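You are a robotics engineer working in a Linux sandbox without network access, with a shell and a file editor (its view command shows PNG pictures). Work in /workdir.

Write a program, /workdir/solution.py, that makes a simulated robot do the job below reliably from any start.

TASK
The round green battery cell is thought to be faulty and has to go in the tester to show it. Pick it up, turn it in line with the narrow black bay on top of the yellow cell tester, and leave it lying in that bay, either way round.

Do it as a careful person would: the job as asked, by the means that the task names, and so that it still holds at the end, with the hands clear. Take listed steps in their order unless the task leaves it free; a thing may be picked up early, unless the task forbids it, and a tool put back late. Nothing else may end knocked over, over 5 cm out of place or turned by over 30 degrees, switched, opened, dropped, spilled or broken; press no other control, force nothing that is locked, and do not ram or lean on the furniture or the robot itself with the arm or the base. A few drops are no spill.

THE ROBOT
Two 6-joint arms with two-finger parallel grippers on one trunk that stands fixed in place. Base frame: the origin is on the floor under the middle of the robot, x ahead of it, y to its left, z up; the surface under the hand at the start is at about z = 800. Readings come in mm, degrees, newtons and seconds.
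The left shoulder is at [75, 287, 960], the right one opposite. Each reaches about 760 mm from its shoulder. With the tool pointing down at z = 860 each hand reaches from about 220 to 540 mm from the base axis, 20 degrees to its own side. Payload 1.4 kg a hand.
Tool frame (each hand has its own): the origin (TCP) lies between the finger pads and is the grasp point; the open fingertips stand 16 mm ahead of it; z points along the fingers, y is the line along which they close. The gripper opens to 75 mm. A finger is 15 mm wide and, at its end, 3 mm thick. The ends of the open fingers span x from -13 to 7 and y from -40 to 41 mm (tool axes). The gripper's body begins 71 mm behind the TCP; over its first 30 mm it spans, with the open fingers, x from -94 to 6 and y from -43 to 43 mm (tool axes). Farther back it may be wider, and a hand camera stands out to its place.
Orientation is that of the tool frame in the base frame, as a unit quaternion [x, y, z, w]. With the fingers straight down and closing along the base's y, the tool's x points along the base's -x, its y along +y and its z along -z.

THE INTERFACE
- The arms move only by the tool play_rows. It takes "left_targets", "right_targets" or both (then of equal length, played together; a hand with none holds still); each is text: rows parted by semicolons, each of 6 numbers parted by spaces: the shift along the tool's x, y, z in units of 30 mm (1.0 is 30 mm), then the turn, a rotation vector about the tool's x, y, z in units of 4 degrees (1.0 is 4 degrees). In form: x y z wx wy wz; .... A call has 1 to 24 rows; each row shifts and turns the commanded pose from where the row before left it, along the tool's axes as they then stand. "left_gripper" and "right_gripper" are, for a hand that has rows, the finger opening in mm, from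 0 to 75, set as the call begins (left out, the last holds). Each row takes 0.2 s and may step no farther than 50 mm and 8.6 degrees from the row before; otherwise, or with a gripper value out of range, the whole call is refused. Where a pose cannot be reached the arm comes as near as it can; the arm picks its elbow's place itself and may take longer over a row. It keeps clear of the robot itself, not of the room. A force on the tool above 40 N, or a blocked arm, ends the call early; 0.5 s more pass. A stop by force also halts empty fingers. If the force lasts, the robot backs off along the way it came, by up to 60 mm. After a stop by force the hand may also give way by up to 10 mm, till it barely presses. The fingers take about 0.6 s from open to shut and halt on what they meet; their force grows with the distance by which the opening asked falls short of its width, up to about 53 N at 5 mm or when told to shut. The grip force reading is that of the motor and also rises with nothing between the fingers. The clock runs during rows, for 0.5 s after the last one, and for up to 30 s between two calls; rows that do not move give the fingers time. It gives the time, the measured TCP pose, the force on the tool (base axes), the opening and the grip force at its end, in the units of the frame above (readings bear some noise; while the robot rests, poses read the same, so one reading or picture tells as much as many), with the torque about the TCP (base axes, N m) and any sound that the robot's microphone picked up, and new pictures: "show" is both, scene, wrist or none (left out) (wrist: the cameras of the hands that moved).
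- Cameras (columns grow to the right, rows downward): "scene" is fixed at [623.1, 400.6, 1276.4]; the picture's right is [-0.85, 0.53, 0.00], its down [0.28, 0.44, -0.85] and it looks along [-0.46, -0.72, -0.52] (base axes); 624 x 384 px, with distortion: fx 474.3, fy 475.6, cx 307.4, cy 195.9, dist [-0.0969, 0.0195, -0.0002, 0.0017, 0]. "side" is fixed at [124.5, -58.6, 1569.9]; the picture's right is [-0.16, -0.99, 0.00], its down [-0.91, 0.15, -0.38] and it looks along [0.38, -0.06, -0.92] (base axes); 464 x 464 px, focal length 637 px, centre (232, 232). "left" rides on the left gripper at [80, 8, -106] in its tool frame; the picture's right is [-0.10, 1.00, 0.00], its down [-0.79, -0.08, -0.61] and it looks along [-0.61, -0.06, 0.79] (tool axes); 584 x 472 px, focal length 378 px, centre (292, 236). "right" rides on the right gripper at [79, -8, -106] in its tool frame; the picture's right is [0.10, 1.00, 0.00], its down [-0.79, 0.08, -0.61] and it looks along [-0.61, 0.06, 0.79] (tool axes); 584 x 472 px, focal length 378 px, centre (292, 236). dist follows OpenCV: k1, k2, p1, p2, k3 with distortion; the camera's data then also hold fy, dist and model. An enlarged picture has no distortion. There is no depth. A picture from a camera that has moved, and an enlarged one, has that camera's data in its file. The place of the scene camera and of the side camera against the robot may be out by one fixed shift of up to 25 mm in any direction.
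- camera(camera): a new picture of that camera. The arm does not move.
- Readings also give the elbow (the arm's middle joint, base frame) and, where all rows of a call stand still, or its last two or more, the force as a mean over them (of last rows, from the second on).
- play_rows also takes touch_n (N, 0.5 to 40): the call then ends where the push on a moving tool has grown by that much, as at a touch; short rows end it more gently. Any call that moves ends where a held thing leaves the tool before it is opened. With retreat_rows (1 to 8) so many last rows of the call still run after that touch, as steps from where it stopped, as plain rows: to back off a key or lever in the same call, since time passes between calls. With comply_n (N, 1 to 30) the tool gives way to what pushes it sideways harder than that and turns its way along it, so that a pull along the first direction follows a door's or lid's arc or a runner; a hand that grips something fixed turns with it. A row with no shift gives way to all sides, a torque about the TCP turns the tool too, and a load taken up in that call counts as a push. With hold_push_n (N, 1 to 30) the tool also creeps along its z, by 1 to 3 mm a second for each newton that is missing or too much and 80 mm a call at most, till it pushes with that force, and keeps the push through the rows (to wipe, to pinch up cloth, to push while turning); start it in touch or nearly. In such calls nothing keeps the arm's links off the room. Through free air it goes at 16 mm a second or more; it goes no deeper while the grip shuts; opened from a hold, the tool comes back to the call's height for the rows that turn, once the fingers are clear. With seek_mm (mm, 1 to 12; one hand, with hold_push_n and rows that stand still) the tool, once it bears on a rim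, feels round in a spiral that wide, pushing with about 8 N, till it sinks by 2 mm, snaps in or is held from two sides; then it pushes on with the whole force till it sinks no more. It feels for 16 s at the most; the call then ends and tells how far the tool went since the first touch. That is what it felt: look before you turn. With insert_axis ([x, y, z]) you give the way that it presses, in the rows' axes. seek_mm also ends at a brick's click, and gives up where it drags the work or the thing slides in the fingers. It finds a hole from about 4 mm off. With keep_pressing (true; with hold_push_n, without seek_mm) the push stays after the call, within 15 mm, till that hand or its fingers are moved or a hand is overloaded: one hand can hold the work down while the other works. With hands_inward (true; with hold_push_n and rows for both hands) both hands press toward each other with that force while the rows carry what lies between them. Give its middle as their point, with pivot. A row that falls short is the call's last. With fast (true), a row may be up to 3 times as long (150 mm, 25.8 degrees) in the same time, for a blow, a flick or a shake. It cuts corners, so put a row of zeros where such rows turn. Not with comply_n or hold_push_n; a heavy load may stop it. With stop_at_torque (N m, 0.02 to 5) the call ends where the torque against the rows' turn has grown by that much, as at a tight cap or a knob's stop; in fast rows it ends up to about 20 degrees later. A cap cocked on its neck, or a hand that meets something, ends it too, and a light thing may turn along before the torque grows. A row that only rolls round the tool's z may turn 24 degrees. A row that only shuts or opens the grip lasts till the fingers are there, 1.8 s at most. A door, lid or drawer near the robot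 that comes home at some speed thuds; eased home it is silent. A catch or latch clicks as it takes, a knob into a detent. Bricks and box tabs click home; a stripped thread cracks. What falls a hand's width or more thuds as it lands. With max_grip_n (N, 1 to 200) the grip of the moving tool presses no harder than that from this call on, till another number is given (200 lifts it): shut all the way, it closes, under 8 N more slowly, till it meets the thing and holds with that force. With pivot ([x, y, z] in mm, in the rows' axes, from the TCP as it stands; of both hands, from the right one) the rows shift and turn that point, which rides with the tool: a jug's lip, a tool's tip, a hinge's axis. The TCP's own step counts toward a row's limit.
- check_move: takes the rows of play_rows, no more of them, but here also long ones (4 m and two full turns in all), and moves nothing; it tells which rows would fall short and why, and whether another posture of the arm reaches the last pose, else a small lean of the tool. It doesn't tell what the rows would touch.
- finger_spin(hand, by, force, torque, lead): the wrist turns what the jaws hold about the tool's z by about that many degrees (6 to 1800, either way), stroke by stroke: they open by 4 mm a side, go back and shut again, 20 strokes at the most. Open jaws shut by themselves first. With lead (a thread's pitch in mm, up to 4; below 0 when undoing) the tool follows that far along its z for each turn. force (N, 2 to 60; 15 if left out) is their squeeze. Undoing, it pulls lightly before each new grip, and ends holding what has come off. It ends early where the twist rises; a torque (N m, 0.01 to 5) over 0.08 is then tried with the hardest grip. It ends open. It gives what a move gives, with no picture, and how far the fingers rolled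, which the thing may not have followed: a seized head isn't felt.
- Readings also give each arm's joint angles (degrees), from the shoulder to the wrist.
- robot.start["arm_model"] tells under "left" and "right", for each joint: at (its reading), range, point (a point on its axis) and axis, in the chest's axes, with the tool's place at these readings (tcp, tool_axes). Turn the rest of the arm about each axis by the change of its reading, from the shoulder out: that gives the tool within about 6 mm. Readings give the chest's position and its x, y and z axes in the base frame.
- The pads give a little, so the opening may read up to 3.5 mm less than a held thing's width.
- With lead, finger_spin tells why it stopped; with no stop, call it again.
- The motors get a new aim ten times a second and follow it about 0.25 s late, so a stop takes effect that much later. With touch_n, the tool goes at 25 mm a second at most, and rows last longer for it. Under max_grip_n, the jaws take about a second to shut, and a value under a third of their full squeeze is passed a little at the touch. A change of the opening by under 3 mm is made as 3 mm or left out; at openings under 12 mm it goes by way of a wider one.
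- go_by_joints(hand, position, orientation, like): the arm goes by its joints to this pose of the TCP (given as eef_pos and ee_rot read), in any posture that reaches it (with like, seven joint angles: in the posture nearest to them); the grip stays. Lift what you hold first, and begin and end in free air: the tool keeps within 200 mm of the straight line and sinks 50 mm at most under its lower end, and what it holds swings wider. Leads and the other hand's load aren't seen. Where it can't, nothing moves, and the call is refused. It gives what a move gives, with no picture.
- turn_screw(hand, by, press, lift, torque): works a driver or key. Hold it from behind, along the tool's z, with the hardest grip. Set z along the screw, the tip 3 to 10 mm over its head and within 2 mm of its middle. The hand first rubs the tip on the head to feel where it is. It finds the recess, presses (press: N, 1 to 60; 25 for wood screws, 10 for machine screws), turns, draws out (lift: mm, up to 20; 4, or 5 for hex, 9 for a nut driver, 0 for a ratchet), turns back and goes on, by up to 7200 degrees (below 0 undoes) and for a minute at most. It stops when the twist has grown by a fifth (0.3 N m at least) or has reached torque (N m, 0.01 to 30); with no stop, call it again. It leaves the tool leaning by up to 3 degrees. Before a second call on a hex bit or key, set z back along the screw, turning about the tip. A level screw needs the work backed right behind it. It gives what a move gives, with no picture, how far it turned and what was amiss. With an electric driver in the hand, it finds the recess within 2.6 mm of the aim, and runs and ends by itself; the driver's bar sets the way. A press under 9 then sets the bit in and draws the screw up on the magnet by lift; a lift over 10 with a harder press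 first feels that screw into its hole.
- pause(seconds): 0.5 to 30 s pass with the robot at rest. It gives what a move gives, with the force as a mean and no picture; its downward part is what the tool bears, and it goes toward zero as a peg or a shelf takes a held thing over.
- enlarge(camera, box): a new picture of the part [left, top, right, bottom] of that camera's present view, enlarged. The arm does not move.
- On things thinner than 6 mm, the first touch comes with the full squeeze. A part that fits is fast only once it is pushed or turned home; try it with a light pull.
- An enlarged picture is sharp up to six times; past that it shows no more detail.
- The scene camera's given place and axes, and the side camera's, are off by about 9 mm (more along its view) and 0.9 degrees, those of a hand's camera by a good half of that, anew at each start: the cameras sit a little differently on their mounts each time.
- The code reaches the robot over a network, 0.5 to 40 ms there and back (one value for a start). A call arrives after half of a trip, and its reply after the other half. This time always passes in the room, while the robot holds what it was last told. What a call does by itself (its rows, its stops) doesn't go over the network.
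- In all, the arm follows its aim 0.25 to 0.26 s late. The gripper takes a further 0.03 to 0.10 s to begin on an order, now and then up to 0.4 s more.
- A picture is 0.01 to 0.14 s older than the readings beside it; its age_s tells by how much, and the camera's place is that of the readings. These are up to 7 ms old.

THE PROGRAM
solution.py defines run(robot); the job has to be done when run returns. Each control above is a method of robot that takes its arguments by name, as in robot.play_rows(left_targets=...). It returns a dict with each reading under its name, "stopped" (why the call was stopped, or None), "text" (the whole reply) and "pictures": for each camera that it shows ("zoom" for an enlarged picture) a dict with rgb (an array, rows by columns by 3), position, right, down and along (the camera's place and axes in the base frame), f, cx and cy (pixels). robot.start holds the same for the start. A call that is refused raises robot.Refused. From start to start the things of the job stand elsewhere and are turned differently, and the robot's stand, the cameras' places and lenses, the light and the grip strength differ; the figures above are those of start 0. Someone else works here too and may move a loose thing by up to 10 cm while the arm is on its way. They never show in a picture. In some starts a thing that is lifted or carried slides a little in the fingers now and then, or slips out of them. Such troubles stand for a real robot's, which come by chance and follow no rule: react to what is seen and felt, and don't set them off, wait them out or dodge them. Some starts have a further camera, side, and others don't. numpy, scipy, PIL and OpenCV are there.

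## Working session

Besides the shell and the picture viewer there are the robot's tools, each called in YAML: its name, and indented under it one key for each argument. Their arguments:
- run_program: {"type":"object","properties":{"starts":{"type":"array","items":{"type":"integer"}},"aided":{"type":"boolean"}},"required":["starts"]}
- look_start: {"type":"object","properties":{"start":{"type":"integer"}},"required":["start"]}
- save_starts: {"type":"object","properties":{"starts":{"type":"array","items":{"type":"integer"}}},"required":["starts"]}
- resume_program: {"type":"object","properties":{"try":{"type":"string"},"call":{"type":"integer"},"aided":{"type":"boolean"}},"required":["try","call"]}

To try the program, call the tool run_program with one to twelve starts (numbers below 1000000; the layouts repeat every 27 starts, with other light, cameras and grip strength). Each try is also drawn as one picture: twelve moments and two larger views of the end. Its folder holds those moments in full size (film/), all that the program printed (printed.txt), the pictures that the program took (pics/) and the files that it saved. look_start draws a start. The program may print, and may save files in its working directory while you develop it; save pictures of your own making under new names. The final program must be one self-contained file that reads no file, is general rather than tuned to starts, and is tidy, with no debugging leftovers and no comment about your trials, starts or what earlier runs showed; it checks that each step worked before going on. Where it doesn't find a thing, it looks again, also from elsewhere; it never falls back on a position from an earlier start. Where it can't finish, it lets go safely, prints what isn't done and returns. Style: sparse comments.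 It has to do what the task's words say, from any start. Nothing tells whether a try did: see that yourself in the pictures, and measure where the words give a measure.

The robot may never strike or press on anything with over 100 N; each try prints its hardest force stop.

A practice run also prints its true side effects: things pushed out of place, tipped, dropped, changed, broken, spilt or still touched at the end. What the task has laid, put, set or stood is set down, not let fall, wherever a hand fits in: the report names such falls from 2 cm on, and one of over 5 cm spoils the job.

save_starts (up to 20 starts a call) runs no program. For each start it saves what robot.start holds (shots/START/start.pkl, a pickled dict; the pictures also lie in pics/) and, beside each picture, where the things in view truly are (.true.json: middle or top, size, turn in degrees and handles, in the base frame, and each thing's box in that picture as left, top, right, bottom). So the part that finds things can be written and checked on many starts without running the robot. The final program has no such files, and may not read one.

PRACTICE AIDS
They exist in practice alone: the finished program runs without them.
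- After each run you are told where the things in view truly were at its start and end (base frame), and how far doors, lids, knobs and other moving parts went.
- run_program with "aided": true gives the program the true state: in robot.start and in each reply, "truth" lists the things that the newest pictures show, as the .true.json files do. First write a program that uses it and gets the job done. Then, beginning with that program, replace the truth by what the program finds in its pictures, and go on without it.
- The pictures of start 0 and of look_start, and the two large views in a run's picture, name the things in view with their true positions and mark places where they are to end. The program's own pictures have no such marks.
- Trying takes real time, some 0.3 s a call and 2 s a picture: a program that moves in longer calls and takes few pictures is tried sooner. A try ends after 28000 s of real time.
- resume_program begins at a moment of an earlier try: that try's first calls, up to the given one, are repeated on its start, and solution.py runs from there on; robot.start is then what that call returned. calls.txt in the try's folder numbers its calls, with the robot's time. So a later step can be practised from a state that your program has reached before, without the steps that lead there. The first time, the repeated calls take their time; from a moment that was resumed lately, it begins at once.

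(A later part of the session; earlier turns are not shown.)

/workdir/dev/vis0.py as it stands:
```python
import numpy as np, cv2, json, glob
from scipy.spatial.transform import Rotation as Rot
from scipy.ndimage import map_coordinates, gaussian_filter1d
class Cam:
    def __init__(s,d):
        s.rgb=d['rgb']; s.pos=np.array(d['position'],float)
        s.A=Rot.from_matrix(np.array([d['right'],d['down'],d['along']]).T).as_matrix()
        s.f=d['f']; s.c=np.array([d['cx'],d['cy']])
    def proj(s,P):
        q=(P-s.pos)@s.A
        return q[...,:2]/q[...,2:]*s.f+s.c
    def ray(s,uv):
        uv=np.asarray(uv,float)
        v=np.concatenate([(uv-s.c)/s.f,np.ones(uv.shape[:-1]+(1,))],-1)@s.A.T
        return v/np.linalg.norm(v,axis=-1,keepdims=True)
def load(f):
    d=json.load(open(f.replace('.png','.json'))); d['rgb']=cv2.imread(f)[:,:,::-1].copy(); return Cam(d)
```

View /workdir/dev/m1.png

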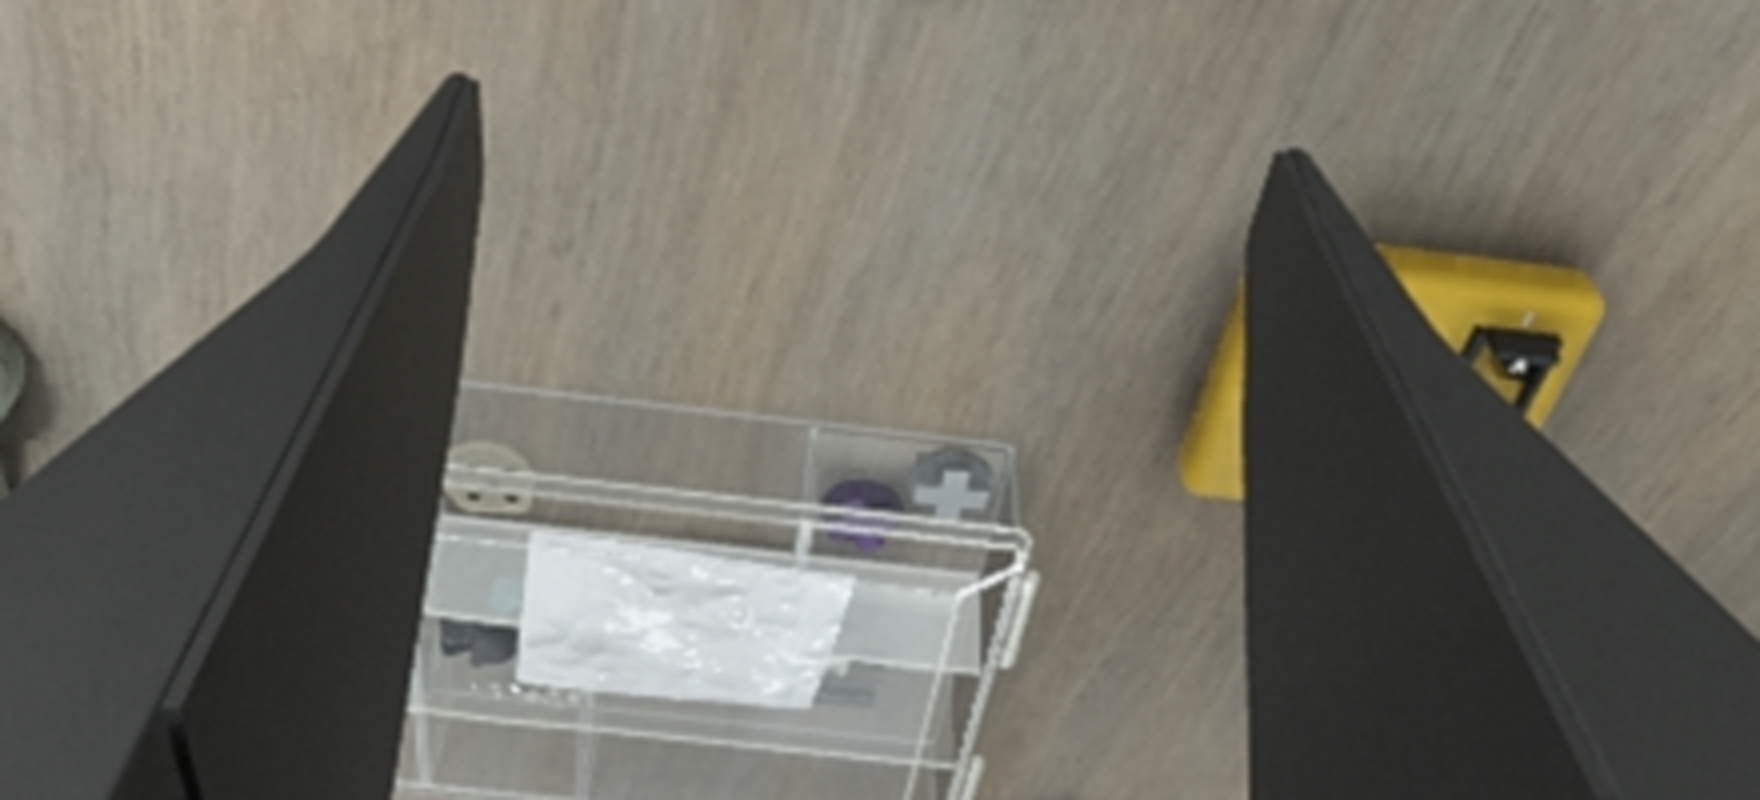

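```bash
cd /workdir; cat > dev/fing1.py <<'E'
import sys; sys.path.insert(0,'/workdir/dev')
from vis0 import *
import pickle
from scipy.optimize import least_squares
from scipy.sparse import lil_matrix
def nominal(h):
    sy=1 if h=='left' else -1
    along=np.array([-.609,-.0603*sy,.791]); right=np.array([-.0985*sy,.9951,0]); 
    A=Rot.from_matrix(np.array([right,np.cross(along,right),along]).T).as_matrix()
    return np.array([79.5,7.9*sy,-107.]),A
def proj(P,pos,A): q=(P-pos)@A; return q[...,:2]/q[...,2:]*378.5+[292,236]
W=37.5
# initial outline from one picture
pos,A=nominal('right')
px=lambda u,v: np.array([80+u/4,170+v/4])
s=least_squares(lambda d:np.r_[proj(np.array([7,-W,16.]),pos+d,A)-px(478,80),proj(np.array([7,W,16.]),pos+d,A)-px(1273,155)],np.zeros(3)); print(s.x,s.fun)
def back(uv,ax,val):
    d=A@np.r_[(uv-[292,236])/378.5,1]; o=pos+s.x; return o+d*(val-o[ax])/d[ax]
V=np.array([back(px(0,492),0,7),back(px(310,255),0,7),back(px(450,76),0,7),back(px(478,80),0,7),back(px(484,175),1,-W),back(px(412,660),1,-W-1.5)])
V[:,1]=-V[:,1]-W; print(V.round(1))
SEG=[(0,1,10),(1,2,10),(3,4,5),(4,5,14)]
def samples(V):
    P=[];D=[];S=[]
    for sg in(-1,1):
        X=V*[1,sg,1]+[0,sg*W,0]
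        for a,b,n in SEG:
            t=np.linspace(.15,.85,n) if n>5 else np.linspace(.25,.75,n)
            P.append(X[a]+t[:,None]*(X[b]-X[a])); D.append(np.tile(X[b]-X[a],(n,1))*-sg)
        P.append([(X[2]+X[3])/2+[0,0,.4]]); D.append([(X[3]-X[2])*-sg])
    return np.vstack(P),np.vstack(D)
def geom(V,pos,A):
    P,D=samples(V); uv=proj(P,pos,A); d=proj(P+D*.01,pos,A)-uv; d/=np.linalg.norm(d,axis=1)[:,None]
    return uv,np.c_[d[:,1],-d[:,0]]
def cam(h,x):
    pos,A=nominal(h); return pos+x[:3],Rot.from_rotvec(x[3:],degrees=True).as_matrix()@A
def meas(G,uv,n,rad):
    s=np.arange(-rad-3,rad+3.01,.25); xy=uv[:,None]+s[None,:,None]*n[:,None]-.5
    pr=map_coordinates(G,[xy[...,1],xy[...,0]],order=1,mode='nearest'); g=gaussian_filter1d(pr,3,order=1,axis=1)[:,12:-12]
    a=np.clip(g.argmax(1),1,g.shape[1]-2); i=np.arange(len(a))
    o=s[12+a]+np.clip(.125*(g[i,a-1]-g[i,a+1])/(g[i,a-1]-2*g[i,a]+g[i,a+1]-1e-9),-.2,.2)
    return uv+o[:,None]*n,g[i,a]>1.5
IM=[];X=[]
for k in range(60):
    st=pickle.load(open(f'/workdir/shots/{k}/start.pkl','rb'))
    for h in('left','right'):
        G=st['pictures'][h]['rgb'].astype(np.float32).max(2); g=cv2.GaussianBlur(G,(0,0),2)
        gx=cv2.Sobel(g,-1,1,0)/8; gy=cv2.Sobel(g,-1,0,1)/8
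        pos,A=nominal(h); best=(-1,)
        r=np.arange(-12,12.1,1); offs=np.stack(np.meshgrid(r,r,r[::2]),-1).reshape(-1,3)@A.T
        P,_=samples(V); n=geom(V,pos,A)[1]
        uv=proj(P[None]-offs[:,None],pos,A).astype(int); u=uv[...,0].clip(0,583); v=uv[...,1].clip(0,471)
        sc=np.clip(gx[v,u]*n[:,0]+gy[v,u]*n[:,1],-3,8).mean(1)
        IM.append((h,G)); X.append(np.r_[offs[sc.argmax()],0,0,0])
X=np.array(X); V0=V.copy()
for rad in(5,3,2):
    M=[]
    for (h,G),x in zip(IM,X):
        uv,n=geom(V,*cam(h,x)); q,ok=meas(G,uv,n,rad); M.append((q,n,ok))
    def res(z):
        V=z[:18].reshape(6,3); P,_=samples(V); r=[]
        for (h,G),x,(q,n,ok) in zip(IM,z[18:].reshape(-1,6),M):
            e=((proj(P,*cam(h,x))-q)*n).sum(1)*ok/.25
            r+=[np.sign(e)*np.sqrt(np.log1p(e*e)),x[:3]/3,x[3:]/.3]
        return np.concatenate(r+[(V-V0).ravel()/3,[(V[0,2]-V0[0,2])*9,(V[5,2]-V0[5,2])*9,(V[3,2]-V[4,2])*9,(V[3,0]-V[2,0])*9,(V[3,2]-V[2,2]-.3)*9]])
    z=np.r_[V.ravel(),X.ravel()]; m=len(M[0][0])+6
    sp=lil_matrix((len(res(z)),len(z))); sp[:,:18]=1
    for i in range(len(X)): sp[i*m:(i+1)*m,18+6*i:24+6*i]=1
    from scipy.optimize._numdiff import approx_derivative,group_columns
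    for it in range(12):
        Jm=approx_derivative(res,z,method='2-point',abs_step=1e-4,sparsity=(sp.tocsr(),np.r_[np.arange(18),18+np.tile(np.arange(6),len(X))])); r=res(z)
        z=z-np.linalg.solve((Jm.T@Jm).toarray()+1e-6*np.eye(len(z)),Jm.T@r)*.6
    V=z[:18].reshape(6,3); X=z[18:].reshape(-1,6)
    print(rad,np.median(np.abs(res(z)))*.25); print(V.round(2)); print(X[0::2].mean(0).round(2),X[1::2].mean(0).round(2),X.std(0).round(2),np.abs(X).max(0).round(1))
pickle.dump((V,X),open('/workdir/dev/fing1.pkl','wb'))
E
time python3 dev/fing1.py
```

```text
[ 2.80215514 -2.74181862  2.42775656] [-0.08256612  0.98005299  0.0852403  -1.01179577]
[[  7.   19.8 -37.3]
 [  7.    7.7 -11. ]
 [  7.    2.7  17. ]
 [  7.    0.1  16.7]
 [ -3.5   0.   16.4]
 [-33.8   1.5 -17.7]]
5 0.08137980958236005
[[  7.12  17.84 -37.41]
 [  7.2    7.28 -12.3 ]
 [  7.3    2.62  13.5 ]
 [  7.08  -0.36  13.89]
 [ -5.14  -0.38  13.89]
 [-32.14   0.59 -17.7 ]]
[ 0.45 -0.8   0.82 -0.04  0.01 -0.09] [ 0.05 -0.09  0.4  -0.06  0.02  0.12] [4.57 3.13 4.91 0.31 0.28 0.31] [11.9  8.8 13.2  0.9  0.7  0.8]
3 0.07643846042877839
[[  9.26  15.15 -37.34]
 [  9.12   6.05 -15.25]
 [  9.05   1.54  10.43]
 [  8.96  -1.23  10.78]
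 [ -3.33  -1.28  10.61]
 [-26.82  -0.52 -17.7 ]]
[ 0.35 -0.92  0.47 -0.04  0.01 -0.05] [-0.07  0.17  0.14 -0.03  0.02  0.11] [4.42 3.07 4.86 0.31 0.27 0.28] [11.5  8.6 12.5  0.9  0.7  0.8]
2 0.07606668040871355
[[  9.31  15.06 -37.34]
 [  9.17   5.99 -15.38]
 [  9.12   1.5   10.21]
 [  9.01  -1.29  10.55]
 [ -2.87  -1.33  10.42]
 [-26.5   -0.68 -17.69]]
[ 0.33 -0.95  0.45 -0.05  0.01 -0.06] [-0.08  0.16  0.13 -0.04  0.02  0.11] [4.43 3.07 4.87 0.3  0.26 0.28] [11.5  8.6 13.4  0.9  0.7  0.9]
real	0m25.388s
user	0m24.059s
sys	0m0.941s
```

```bash
cd /workdir; ls runs/007_start3/pics/*left.png; cat > dev/fing2.py <<'E'
import re
src=open('/workdir/dev/fing1.py').read()
exec(src[:src.index('IM=[]')])
V,X=pickle.load(open('/workdir/dev/fing1.pkl','rb'))
D='/workdir/runs/007_start3/pics/'
import glob
fs=sorted(glob.glob(D+'*left.png'))[-4:-1]
x0=X[6]
groups=[('left',x0,[(cv2.imread(f).astype(np.float32).max(2),w) for f,w in zip(fs,(37.5,22.45,7.45))]),
 ('right',X[1],[(cv2.imread('/workdir/runs/004_start0/pics/'+f+'_right.png').astype(np.float32).max(2),w) for f,w in (('012',37.5),('014',7.0))])]
for h,x,ims in groups:
    pos,A=cam(h,x)
    for G,w in ims:
        best=[]
        for W in np.arange(w-3,w+3,.05):
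            uv,n=geom(V,pos,A); q,ok=meas(G,uv,n,3); e=((uv-q)*n).sum(1); sel=np.r_[10:20,50:60]
            best.append((np.median(np.abs(e[sel])),W))
        print(h,w,np.round(min(best),2))
E
python3 dev/fing2.py; python3 -c "
import pickle
for l in pickle.load(open('/workdir/runs/007_start3/log.pkl','rb')): print(l['tag'],l['r']['left_opening'])"; grep -n "opening" runs/004_start0/printed.txt | head -20
```

```text
runs/007_start3/pics/000_left.png
runs/007_start3/pics/002_left.png
runs/007_start3/pics/005_left.png
runs/007_start3/pics/007_left.png
runs/007_start3/pics/010_left.png
runs/007_start3/pics/012_left.png
runs/007_start3/pics/015_left.png
runs/007_start3/pics/017_left.png
runs/007_start3/pics/021_left.png
runs/007_start3/pics/024_left.png
runs/007_start3/pics/029_left.png
[ 2.80215514 -2.74181862  2.42775656] [-0.08256612  0.98005299  0.0852403  -1.01179577]
[[  7.   19.8 -37.3]
 [  7.    7.7 -11. ]
 [  7.    2.7  17. ]
 [  7.    0.1  16.7]
 [ -3.5   0.   16.4]
 [-33.8   1.5 -17.7]]
left 37.5 [ 0.11 37.5 ]
left 22.45 [ 0.12 23.  ]
left 7.45 [0.2 8.5]
right 37.5 [ 0.07 37.5 ]
right 7.0 [0.1  8.15]
jgo 75.0
view 75.0
view 75.0
view 75.0
view 75.0
view 75.0
view 75.0
op 75.0
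op 44.9
op 14.9
op 0.0
x 14.9
x 14.9
7:left_opening: 75.0
15:right_opening: 75.0
22:['stopped', 'text', 'time_s', 'left_eef_pos', 'left_ee_rot', 'left_contact_force', 'left_moment', 'left_opening', 'left_finger_force', 'left_joint angles', 'left_elbow', 'right_eef_pos', 'right_ee_rot', 'right_contact_force', 'right_moment', 'right_opening', 'right_finger_force', 'right_joint angles', 'right_elbow', "left joints allow a turn about the tool's z of", 'chest position', 'chest axes', 'truth', 'pictures']
```

```bash
cd /workdir; python3 - <<'E'
import pickle,numpy as np,sys
V,X=pickle.load(open('dev/fing1.pkl','rb'))
c=np.array([79.5,0,-107]); P=V+[0,37.5,0]; Q=c+(P-c)*1.0375-[0,37.5,0]; print(Q.round(2))
ms=set()
for s in range(60):
    st=pickle.load(open(f'shots/{s}/start.pkl','rb'))
    for k,p in st['pictures'].items(): ms.add((k,p.get('model'),p['rgb'].shape,'dist' in p))
print(ms)
print(st['arm_model']['left']['range'])
E
python3 - <<'E'
import cv2,numpy as np
for n,(x0,y0,x1,y1) in (('006',(290,150,290,320)),('004',(195,130,375,130)),('016',(300,90,200,230))):
    im=cv2.imread(f'/workdir/runs/007_start3/pics/{n}_zoom.png')[:,:,::-1].astype(int)
    L=int(np.hypot(x1-x0,y1-y0)); t=np.linspace(0,1,L)
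    pr=im[(y0+t*(y1-y0)).astype(int),(x0+t*(x1-x0)).astype(int)]
    g=pr[:,1]-pr[:,0]; idx=np.nonzero(g>25)[0]
    print(n)
    for i in list(range(max(0,idx[0]-9),idx[0]+5))+list(range(idx[-1]-4,min(L,idx[-1]+9))): print('   ',i,pr[i],g[i])
E
```

```text
[[ 6.680e+00  1.703e+01 -3.473e+01]
 [ 6.540e+00  7.630e+00 -1.195e+01]
 [ 6.480e+00  2.960e+00  1.460e+01]
 [ 6.370e+00  7.000e-02  1.496e+01]
 [-5.960e+00  3.000e-02  1.483e+01]
 [-3.048e+01  7.000e-01 -1.435e+01]]
{('scene', 'radial', (384, 624, 3), True), ('side', None, (464, 464, 3), False), ('left', None, (472, 584, 3), False), ('right', None, (472, 584, 3), False)}
[[-148.0, 173.0], [-88.0, 118.0], [0.0, 0.0], [2.0, 175.0], [-88.0, 88.0], [2.0, 178.0], [-118.0, 118.0]]
006
    16 [45 46 40] 1
    17 [50 54 46] 4
    18 [73 81 69] 8
    19 [72 81 68] 9
    20 [62 74 58] 12
    21 [53 70 54] 17
    22 [47 67 51] 20
    23 [44 65 48] 21
    24 [46 70 51] 24
    25 [42 70 50] 28
    26 [42 73 52] 31
    27 [39 72 49] 33
    28 [38 71 49] 33
    29 [38 72 50] 34
    150 [ 64 119  81] 55
    151 [ 68 120  84] 52
    152 [ 75 122  87] 47
    153 [ 89 128  96] 39
    154 [106 135 108] 29
    155 [101 117  97] 16
    156 [101 107  93] 6
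    157 [110 112  99] 2
    158 [107 107  97] 0
    159 [108 109  99] 1
    160 [110 109  99] -1
    161 [110 107  97] -3
    162 [108 107  97] -1
004
    19 [57 59 55] 2
    20 [55 57 51] 2
    21 [62 66 57] 4
    22 [80 86 76] 6
    23 [61 69 58] 8
    24 [50 60 46] 10
    25 [45 59 43] 14
    26 [39 58 41] 19
    27 [37 59 42] 22
    28 [33 60 40] 27
    29 [31 62 41] 31
    30 [29 62 41] 33
    31 [28 62 41] 34
    32 [29 63 43] 34
    154 [ 60 122  83] 62
    155 [ 62 121  82] 59
    156 [ 62 116  79] 54
    157 [ 71 116  83] 45
    158 [ 88 122  92] 34
    159 [103 122  99] 19
    160 [ 94 102  87] 8
    161 [94 96 85] 2
    162 [97 98 88] 1
    163 [96 98 86] 2
    164 [98 99 89] 1
    165 [103 103  93] 0
    166 [104 105  92] 1
016
    46 [66 67 60] 1
    47 [63 64 58] 1
    48 [62 63 57] 1
    49 [59 61 55] 2
    50 [57 59 52] 2
    51 [59 62 54] 3
    52 [78 88 75] 10
    53 [75 88 73] 13
    54 [59 78 60] 19
    55 [51 77 56] 26
    56 [51 77 56] 26
    57 [47 78 58] 31
    58 [44 77 56] 33
    59 [44 82 58] 38
    167 [ 59 144  96] 85
    168 [ 62 145  97] 83
    169 [ 61 143  95] 82
    170 [ 63 147  98] 84
    171 [ 63 148 100] 85
```

```bash
cd /workdir; ls; ls dev runs; cat dev/kin.py; cat dev/exp_head.py; cat dev/mk.sh
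```

```text
dev
pics
runs
shots
solution.py
start0
dev:
ba0.pkl
ba0.py
ba1.pkl
ba1.py
e2.py
e3.py
e4.py
exp_head.py
fing0.py
fing1.pkl
fing1.py
fing2.py
kin.py
m1.png
m2.png
m3.png
mk.sh
mont.py
show.py
summ.py
tri.py
truth.py
vis0.py

runs:
004_start0
005_start0
006_start3
007_start3
import numpy as np, pickle
from scipy.spatial.transform import Rotation as Rot
def rotv(w):
    a=np.linalg.norm(w)
    if a<1e-12: return np.eye(3)
    k=w/a; K=np.array([[0,-k[2],k[1]],[k[2],0,-k[0]],[-k[1],k[0],0]])
    return np.eye(3)+np.sin(a)*K+(1-np.cos(a))*K@K
J=[0,1,3,4,5,6]
class Kin:
    def __init__(s,start,h):
        m=start['arm_model'][h]; C=np.array(start['chest axes']).T; c=np.array(start['chest position'])
        s.at=np.array(m['at'])[J]; s.rng=np.array(m['range'])[J]
        s.pt=np.array(m['point'])[J]@C.T+c; s.ax=np.array(m['axis'])[J]@C.T; s.ax/=np.linalg.norm(s.ax,axis=1)[:,None]
        s.p=C@m['tcp']+c; s.R=Rot.from_matrix(C@np.array(m['tool_axes']).T).as_matrix()
    def fk(s,q,jac=False):
        R=np.eye(3); t=np.zeros(3); A=[];P=[]
        for a,p,d in zip(s.ax,s.pt,np.radians(q-s.at)):
            A.append(R@a); P.append(R@p+t)
            Q=rotv(a*d); t=t+R@(p-Q@p); R=R@Q
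        p=R@s.p+t
        if jac:
            A=np.array(A);P=np.array(P)
            return p,R@s.R,np.vstack([np.cross(A,p-P).T,A.T])
        return p,R@s.R
    def ik(s,p,R,q=None,margin=0):
        q=np.array(s.at if q is None else q,float)
        W=np.array([1,1,1,200,200,200.])
        for i in range(60):
            a,B,Jm=s.fk(q,True)
            e=np.r_[p-a,Rot.from_matrix(R@B.T).as_rotvec()]*W
            if np.abs(e).max()<1e-2: break
            Jw=Jm*W[:,None]
            d=np.degrees(np.linalg.solve(Jw.T@Jw+25*np.eye(6),Jw.T@e))
            d*=min(1,25/np.abs(d).max())
            q=np.clip(q+d,s.rng[:,0]+margin,s.rng[:,1]-margin)
        return q,np.linalg.norm(e)
DOWN=np.diag([-1.,1,-1])
def tool(yaw,tilt):
    return Rot.from_euler('z',yaw,degrees=True).as_matrix()@Rot.from_euler('y',-tilt,degrees=True).as_matrix()@DOWN
if __name__=='__main__':
    st=pickle.load(open('shots/0/start.pkl','rb'))
    k=Kin(st,'right')
    print(k.fk(np.array([27.3, 37.5, 54.0, 85.8, 89.5, 27.3]))[0], k.fk(np.array([34.7, 37.0, 77.4, 66.0, 89.7, -44.8]))[0])
    for tilt in(0,10,20,30,40):
        print('tilt',tilt,tool(0,tilt)[:,2].round(2))
        for z in(815,840,870,900,950,1000):
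            ok=[r for r in range(50,800,10) if k.ik(np.array([60+r,-300,z]),tool(0,tilt),margin=4)[1]<0.5]
            print('  z',z,min(ok),max(ok))
import time
def pose(r,h): return np.array(r[h+'_eef_pos'],float), Rot.from_quat(r[h+'_ee_rot']).as_matrix()
def rows_between(p0,R0,p1,R1,step=30,turn=7):
    w=Rot.from_matrix(R0.T@R1).as_rotvec()
    n=max(1,int(np.ceil(max(np.linalg.norm(p1-p0)/step,np.degrees(np.linalg.norm(w))/turn))))
    out=[];R=R0
    for k in range(n):
        out.append(np.r_[R.T@(p1-p0)/n/30,np.degrees(w)/n/4]); R=R@Rot.from_rotvec(w/n).as_matrix()
    return out
def txt(rows): return '; '.join(' '.join('%.5f'%v for v in r) for r in rows)
def extra(r): return [l for l in r['text'].split('\n') if not l.startswith(('left_','right_','chest','time_s')) and 'joints allow' not in l]
class Exp:
    def __init__(s,robot):
        s.robot=robot; s.r=robot.start; s.log=[]
        s.cmd={h:pose(s.r,h) for h in('left','right')}
        s.kin={h:Kin(robot.start,h) for h in('left','right')}
        s.th={t['name']:t for t in robot.start.get('truth',[])}
    def rec(s,tag,h,r):
        s.r=r
        s.log.append(dict(tag=tag,h=h,cmd=s.cmd[h],r={k:v for k,v in r.items() if k not in('pictures',)}))
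        p,R=s.cmd[h]; q,Q=pose(r,h)
        print(tag,h,'cmd',np.round(p,1),'err',np.round(q-p,1),np.round(Rot.from_matrix(Q@R.T).as_rotvec(degrees=True),2),r['stopped'],r[h+'_contact_force'],r[h+'_joint angles'],r[h+'_opening'],r['time_s'],*extra(r))
    def go(s,h,p,R,tag='',still=0,step=30,**kw):
        p=np.array(p,float)
        rows=rows_between(*s.cmd[h],p,R,step=step)+[np.zeros(6)]*still
        r=s.robot.play_rows(**{h+'_targets':txt(rows)},**kw)
        s.cmd[h]=(p,R); s.rec(tag,h,r)
        return r
    def jgo(s,h,p,R,tag='jgo'):
        r=s.robot.go_by_joints(hand=h,position=[float(x) for x in p],orientation=[float(x) for x in Rot.from_matrix(R).as_quat()])
        s.cmd[h]=(np.array(p,float),R); s.rec(tag,h,r)
        return r
    def zoom(s,cam,pt,half,c=None):
        c=c or s.r['pictures'][cam]
        d=pt-c['position']; u=c['cx']+c['f']*(d@c['right'])/(d@c['along']); v=c['cy']+c['f']*(d@c['down'])/(d@c['along'])
        H,W=c['rgb'].shape[:2]; hh=half*H/W
        u=np.clip(u,half,W-half); v=np.clip(v,hh,H-hh)
        return s.robot.enlarge(camera=cam,box=[int(u-half),int(v-hh),int(u+half),int(v+hh)])
    def save(s): pickle.dump(s.log,open('log.pkl','wb'))
cd /workdir; (sed '/^if __name__/,$d' dev/kin.py; cat dev/exp_head.py $1) > solution.py
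```

```bash
cd /workdir; cat dev/vis0.py; cat dev/ba1.py; cat dev/fing1.py; cat dev/truth.py; cat dev/mont.py dev/show.py
```

```text
import numpy as np, cv2, json, glob
from scipy.spatial.transform import Rotation as Rot
from scipy.ndimage import map_coordinates, gaussian_filter1d
class Cam:
    def __init__(s,d):
        s.rgb=d['rgb']; s.pos=np.array(d['position'],float)
        s.A=Rot.from_matrix(np.array([d['right'],d['down'],d['along']]).T).as_matrix()
        s.f=d['f']; s.c=np.array([d['cx'],d['cy']])
    def proj(s,P):
        q=(P-s.pos)@s.A
        return q[...,:2]/q[...,2:]*s.f+s.c
    def ray(s,uv):
        uv=np.asarray(uv,float)
        v=np.concatenate([(uv-s.c)/s.f,np.ones(uv.shape[:-1]+(1,))],-1)@s.A.T
        return v/np.linalg.norm(v,axis=-1,keepdims=True)
def load(f):
    d=json.load(open(f.replace('.png','.json'))); d['rgb']=cv2.imread(f)[:,:,::-1].copy(); return Cam(d)
import sys; sys.path.insert(0,'/workdir/dev')
from vis0 import *
from scipy.optimize import least_squares
import pickle
from mont import grid
D='/workdir/runs/006_start3/pics/'
names=['003','008','012','016','021','025','029','034','038','043','047','051']
cams=[load(D+n+'_zoom.png') for n in names]
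W=pickle.load(open('/workdir/dev/ba0.pkl','rb')); T=np.array([357,60,822.])
P0=dict(dx0=-35.5,dx1=8,dy0=-30,dy1=-10.3,dz=0.1,rx0=-35,rx1=29,ri=9,ro=11.5,rh=5,rr=.8,wn1=-32,wf0=26,wh=12,ww=9,br=6,by=24,hx=45,hy=47.5)
P0.update(dx0=-36,dx1=8,dz=.5,rx0=-34,rx1=30,ro=12,rr=1,wn1=-31,wf0=27); keys=[k for k in P0 if k not in('hx','hy','wh')]
def boxes(p):
    g=type('o',(),p)
    return [((g.dx0,g.dy0,g.dz-1e-3),(g.dx1,g.dy1,g.dz),0,1),
     ((g.rx0,g.by+g.ri,0),(g.rx1,g.by+g.ro,g.rh),g.rr,1),((g.rx0,g.by-g.ro,0),(g.rx1,g.by-g.ri,g.rh),g.rr,1),
     ((g.rx0,g.by-g.ww,0),(g.wn1,g.by+g.ww,g.wh),g.rr,1),((g.wf0,g.by-g.ww,0),(g.rx1,g.by+g.ww,g.wh),g.rr,1),
     ((-g.hx,-g.hy,-22),(g.hx,g.hy,0),g.br,-1)]
def edge(box,ax,s1,s2,eye,t):
    lo,hi,r,_=box; lo=np.array(lo)+r; hi=np.array(hi)-r
    i,j=[(1,2),(0,2),(0,1)][ax]
    a=np.zeros(3); a[i]=(lo,hi)[s1>0][i]; a[j]=(lo,hi)[s2>0][j]
    v=(eye-a)[[i,j]]; L=np.hypot(*v); u=v/L; c=r/L
    best=None
    for sg in(1,-1):
        n=c*u+sg*np.sqrt(1-c*c)*np.array([-u[1],u[0]])
        m=min(n[0]*s1,n[1]*s2)
        if best is None or m>best[0]: best=(m,n)
    N=np.zeros(3); N[[i,j]]=best[1]
    P=np.tile(a+r*N,(len(t),1)); P[:,ax]=lo[ax]+t*(hi[ax]-lo[ax])
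    return best[0],P,N
def hull(box,cam,R,t):
    lo,hi,r,_=box
    C=np.array([[x,y,z] for x in(lo[0],hi[0]) for y in(lo[1],hi[1]) for z in(lo[2],hi[2])])
    return cv2.convexHull(cam.proj(C@R.T+t).astype(np.float32))
def measure(cam,R,t,p,rad):
    B=boxes(p); eye=R.T@(cam.pos-t); out=[]
    im=cam.rgb.astype(float); Y=(im[...,0]+im[...,1])/2-im[...,2]
    H=[hull(b,cam,R,t) for b in B[:5]]+[hull(((-32,19,0),(-21,29,14),0,0),cam,R,t),hull(((24,19,0),(27,29,12),0,0),cam,R,t),hull(((19,-28,0),(35,-12,5),0,0),cam,R,t)]
    for bi,b in enumerate(B):
        for ax in range(3):
            for s1 in(-1,1):
                for s2 in(-1,1):
                    L=b[1][ax]-b[0][ax]-2*b[2]
                    if L<4 or (bi>0 and ax<2 and s2<0): continue
                    tt=np.linspace(.06,.94,int(L/1.5))
                    m,P,N=edge(b,ax,s1,s2,eye,tt)
                    if m<0: continue
                    uv=cam.proj(P@R.T+t); d=uv[-1]-uv[0]; d/=np.linalg.norm(d); n=np.array([-d[1],d[0]])
                    if (cam.proj((P[0]+N*.1)@R.T+t)-uv[0])@n<0: n=-n
                    for k in range(len(tt)):
                        if not(rad+3<uv[k,0]<581-rad and rad+3<uv[k,1]<469-rad): continue
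                        if any(cv2.pointPolygonTest(h,tuple(uv[k]),True)>-3 for j,h in enumerate(H) if j!=bi): continue
                        s=np.arange(-rad-3,rad+3.01,.25); xy=uv[k]+s[:,None]*n-.5
                        pr=map_coordinates(Y,xy.T[::-1],order=1)*b[3]
                        g=gaussian_filter1d(pr,3,order=1)[12:-12]; a=g.argmax()
                        if g[a]<3 or a in(0,len(g)-1): continue
                        o=s[12+a]+.125*(g[a-1]-g[a+1])/(g[a-1]-2*g[a]+g[a+1])
                        out.append((bi,ax,s1,s2,tt[k],uv[k]+o*n,n))
    groups={}
    for o in out: groups.setdefault(o[:4],[]).append(o[4:])
    return [(k,np.array([x[0] for x in v]),np.array([x[1] for x in v]),v[0][2]) for k,v in groups.items()]
def poses(v): return [(Rot.from_rotvec(w[:3]).as_matrix(),T+w[3:]) for w in v[len(keys):].reshape(-1,6)]
def par(v): return {**P0,**dict(zip(keys,v))}
v=np.r_[[P0[k] for k in keys],W.ravel()]
for rad in(12,8,4,2.5,2.5):
    M=[measure(c,R,t,par(v),rad) for c,(R,t) in zip(cams,poses(v))]
    def res(x):
        B=boxes(par(x)); r=[]
        for c,(R,t),m in zip(cams,poses(x),M):
            eye=R.T@(c.pos-t)
            for (bi,ax,s1,s2),tt,uv,n in m:
                r.append((c.proj(edge(B[bi],ax,s1,s2,eye,tt)[1]@R.T+t)-uv)@n)
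        return np.concatenate(r+[(x-v)*.05])
    s=least_squares(res,v,loss='cauchy',f_scale=rad/6,x_scale='jac',max_nfev=12); v=s.x
    print(rad,np.median(np.abs(s.fun)),{k:round(float(x),2) for k,x in par(v).items()})
pickle.dump((par(v),poses(v)),open('/workdir/dev/ba1.pkl','wb'))
ims=[]
for c,(R,t),m in zip(cams,poses(v),M):
    im=c.rgb[:,:,::-1].copy(); B=boxes(par(v)); eye=R.T@(c.pos-t)
    for (bi,ax,s1,s2),tt,uv,n in m:
        q=c.proj(edge(B[bi],ax,s1,s2,eye,tt)[1]@R.T+t)
        for a,b in zip(q,uv): cv2.circle(im,tuple(a.astype(int)),1,(0,255,0) if abs((a-b)@n)<.6 else (0,0,255),-1)
    ims.append(im)
cv2.imwrite('/workdir/dev/m1.png',grid(ims,3))
import sys; sys.path.insert(0,'/workdir/dev')
from vis0 import *
import pickle
from scipy.optimize import least_squares
from scipy.sparse import lil_matrix
def nominal(h):
    sy=1 if h=='left' else -1
    along=np.array([-.609,-.0603*sy,.791]); right=np.array([-.0985*sy,.9951,0]); 
    A=Rot.from_matrix(np.array([right,np.cross(along,right),along]).T).as_matrix()
    return np.array([79.5,7.9*sy,-107.]),A
def proj(P,pos,A): q=(P-pos)@A; return q[...,:2]/q[...,2:]*378.5+[292,236]
W=37.5
# initial outline from one picture
pos,A=nominal('right')
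px=lambda u,v: np.array([80+u/4,170+v/4])
s=least_squares(lambda d:np.r_[proj(np.array([7,-W,16.]),pos+d,A)-px(478,80),proj(np.array([7,W,16.]),pos+d,A)-px(1273,155)],np.zeros(3)); print(s.x,s.fun)
def back(uv,ax,val):
    d=A@np.r_[(uv-[292,236])/378.5,1]; o=pos+s.x; return o+d*(val-o[ax])/d[ax]
V=np.array([back(px(0,492),0,7),back(px(310,255),0,7),back(px(450,76),0,7),back(px(478,80),0,7),back(px(484,175),1,-W),back(px(412,660),1,-W-1.5)])
V[:,1]=-V[:,1]-W; print(V.round(1))
SEG=[(0,1,10),(1,2,10),(3,4,5),(4,5,14)]
def samples(V):
    P=[];D=[];S=[]
    for sg in(-1,1):
        X=V*[1,sg,1]+[0,sg*W,0]
        for a,b,n in SEG:
            t=np.linspace(.15,.85,n) if n>5 else np.linspace(.25,.75,n)
            P.append(X[a]+t[:,None]*(X[b]-X[a])); D.append(np.tile(X[b]-X[a],(n,1))*-sg)
        P.append([(X[2]+X[3])/2+[0,0,.4]]); D.append([(X[3]-X[2])*-sg])
    return np.vstack(P),np.vstack(D)
def geom(V,pos,A):
    P,D=samples(V); uv=proj(P,pos,A); d=proj(P+D*.01,pos,A)-uv; d/=np.linalg.norm(d,axis=1)[:,None]
    return uv,np.c_[d[:,1],-d[:,0]]
def cam(h,x):
    pos,A=nominal(h); return pos+x[:3],Rot.from_rotvec(x[3:],degrees=True).as_matrix()@A
def meas(G,uv,n,rad):
    s=np.arange(-rad-3,rad+3.01,.25); xy=uv[:,None]+s[None,:,None]*n[:,None]-.5
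    pr=map_coordinates(G,[xy[...,1],xy[...,0]],order=1,mode='nearest'); g=gaussian_filter1d(pr,3,order=1,axis=1)[:,12:-12]
    a=np.clip(g.argmax(1),1,g.shape[1]-2); i=np.arange(len(a))
    o=s[12+a]+np.clip(.125*(g[i,a-1]-g[i,a+1])/(g[i,a-1]-2*g[i,a]+g[i,a+1]-1e-9),-.2,.2)
    return uv+o[:,None]*n,g[i,a]>1.5
IM=[];X=[]
for k in range(60):
    st=pickle.load(open(f'/workdir/shots/{k}/start.pkl','rb'))
    for h in('left','right'):
        G=st['pictures'][h]['rgb'].astype(np.float32).max(2); g=cv2.GaussianBlur(G,(0,0),2)
        gx=cv2.Sobel(g,-1,1,0)/8; gy=cv2.Sobel(g,-1,0,1)/8
        pos,A=nominal(h); best=(-1,)
        r=np.arange(-12,12.1,1); offs=np.stack(np.meshgrid(r,r,r[::2]),-1).reshape(-1,3)@A.T
        P,_=samples(V); n=geom(V,pos,A)[1]
        uv=proj(P[None]-offs[:,None],pos,A).astype(int); u=uv[...,0].clip(0,583); v=uv[...,1].clip(0,471)
        sc=np.clip(gx[v,u]*n[:,0]+gy[v,u]*n[:,1],-3,8).mean(1)
        IM.append((h,G)); X.append(np.r_[offs[sc.argmax()],0,0,0])
X=np.array(X); V0=V.copy()
for rad in(5,3,2):
    M=[]
    for (h,G),x in zip(IM,X):
        uv,n=geom(V,*cam(h,x)); q,ok=meas(G,uv,n,rad); M.append((q,n,ok))
    def res(z):
        V=z[:18].reshape(6,3); P,_=samples(V); r=[]
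        for (h,G),x,(q,n,ok) in zip(IM,z[18:].reshape(-1,6),M):
            e=((proj(P,*cam(h,x))-q)*n).sum(1)*ok/.25
            r+=[np.sign(e)*np.sqrt(np.log1p(e*e)),x[:3]/3,x[3:]/.3]
        return np.concatenate(r+[(V-V0).ravel()/3,[(V[0,2]-V0[0,2])*9,(V[5,2]-V0[5,2])*9,(V[3,2]-V[4,2])*9,(V[3,0]-V[2,0])*9,(V[3,2]-V[2,2]-.3)*9]])
    z=np.r_[V.ravel(),X.ravel()]; m=len(M[0][0])+6
    sp=lil_matrix((len(res(z)),len(z))); sp[:,:18]=1
    for i in range(len(X)): sp[i*m:(i+1)*m,18+6*i:24+6*i]=1
    from scipy.optimize._numdiff import approx_derivative,group_columns
    for it in range(12):
        Jm=approx_derivative(res,z,method='2-point',abs_step=1e-4,sparsity=(sp.tocsr(),np.r_[np.arange(18),18+np.tile(np.arange(6),len(X))])); r=res(z)
        z=z-np.linalg.solve((Jm.T@Jm).toarray()+1e-6*np.eye(len(z)),Jm.T@r)*.6
    V=z[:18].reshape(6,3); X=z[18:].reshape(-1,6)
    print(rad,np.median(np.abs(res(z)))*.25); print(V.round(2)); print(X[0::2].mean(0).round(2),X[1::2].mean(0).round(2),X.std(0).round(2),np.abs(X).max(0).round(1))
pickle.dump((V,X),open('/workdir/dev/fing1.pkl','wb'))
import pickle,json,glob,sys,os
import numpy as np
def things(s):
    th={}
    for f in glob.glob(f'/workdir/shots/{s}/pics/*.true.json'):
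        for t in json.load(open(f))['things']:
            th[(t['name'],str(t.get('centre',t.get('top'))))]=t
    return list(th.values())
def key(s):
    th=things(s)
    tes=[t for t in th if t['name']=='cell tester'][0]
    bay=[t for t in th if t['name']=='tester bay'][0]
    cells=[t for t in th if t['name']=='rechargeable cell']
    blue=np.array(tes['centre'])+[-120,-210,-10]
    g=[t for t in cells if np.linalg.norm(np.array(t['centre'])-blue)>5]
    return tes,bay,g[0],blue
if __name__=='__main__':
    for s in sorted(int(x) for x in os.listdir('/workdir/shots')):
        tes,bay,g,blue=key(s)
        print(s,s%27,tes['centre'],tes['yaw'],'cell',g['centre'],g['yaw'],'rel',np.array(g['centre'])[:2]-tes['centre'][:2], 'dblue',round(np.linalg.norm(np.array(g['centre'])-blue)))
import pickle,sys,cv2,numpy as np
def grid(ims,cols,size=None):
    h=max(i.shape[0] for i in ims); w=max(i.shape[1] for i in ims)
    rows=(len(ims)+cols-1)//cols
    out=np.zeros((rows*h,cols*w,3),np.uint8)
    for k,i in enumerate(ims):
        out[k//cols*h:k//cols*h+i.shape[0],k%cols*w:k%cols*w+i.shape[1]]=i
    return out
if __name__=='__main__':
    cam=sys.argv[1]; ss=[int(x) for x in sys.argv[3:]]
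    ims=[]
    for s in ss:
        st=pickle.load(open(f'shots/{s}/start.pkl','rb'))
        im=st['pictures'][cam]['rgb'][:,:,::-1].copy()
        cv2.putText(im,str(s),(5,20),0,0.7,(0,0,255),2)
        ims.append(im)
    cv2.imwrite(sys.argv[2],grid(ims,4 if cam=='side' else 3))
import cv2,sys,glob
sys.path.insert(0,'/workdir/dev')
from mont import grid
def lab(f):
    im=cv2.imread(f); cv2.putText(im,f.split('/')[-1][:-4],(5,20),0,0.7,(0,0,255),2); return im
cv2.imwrite(sys.argv[1],grid([lab(f) for f in sys.argv[2:]],3))
```

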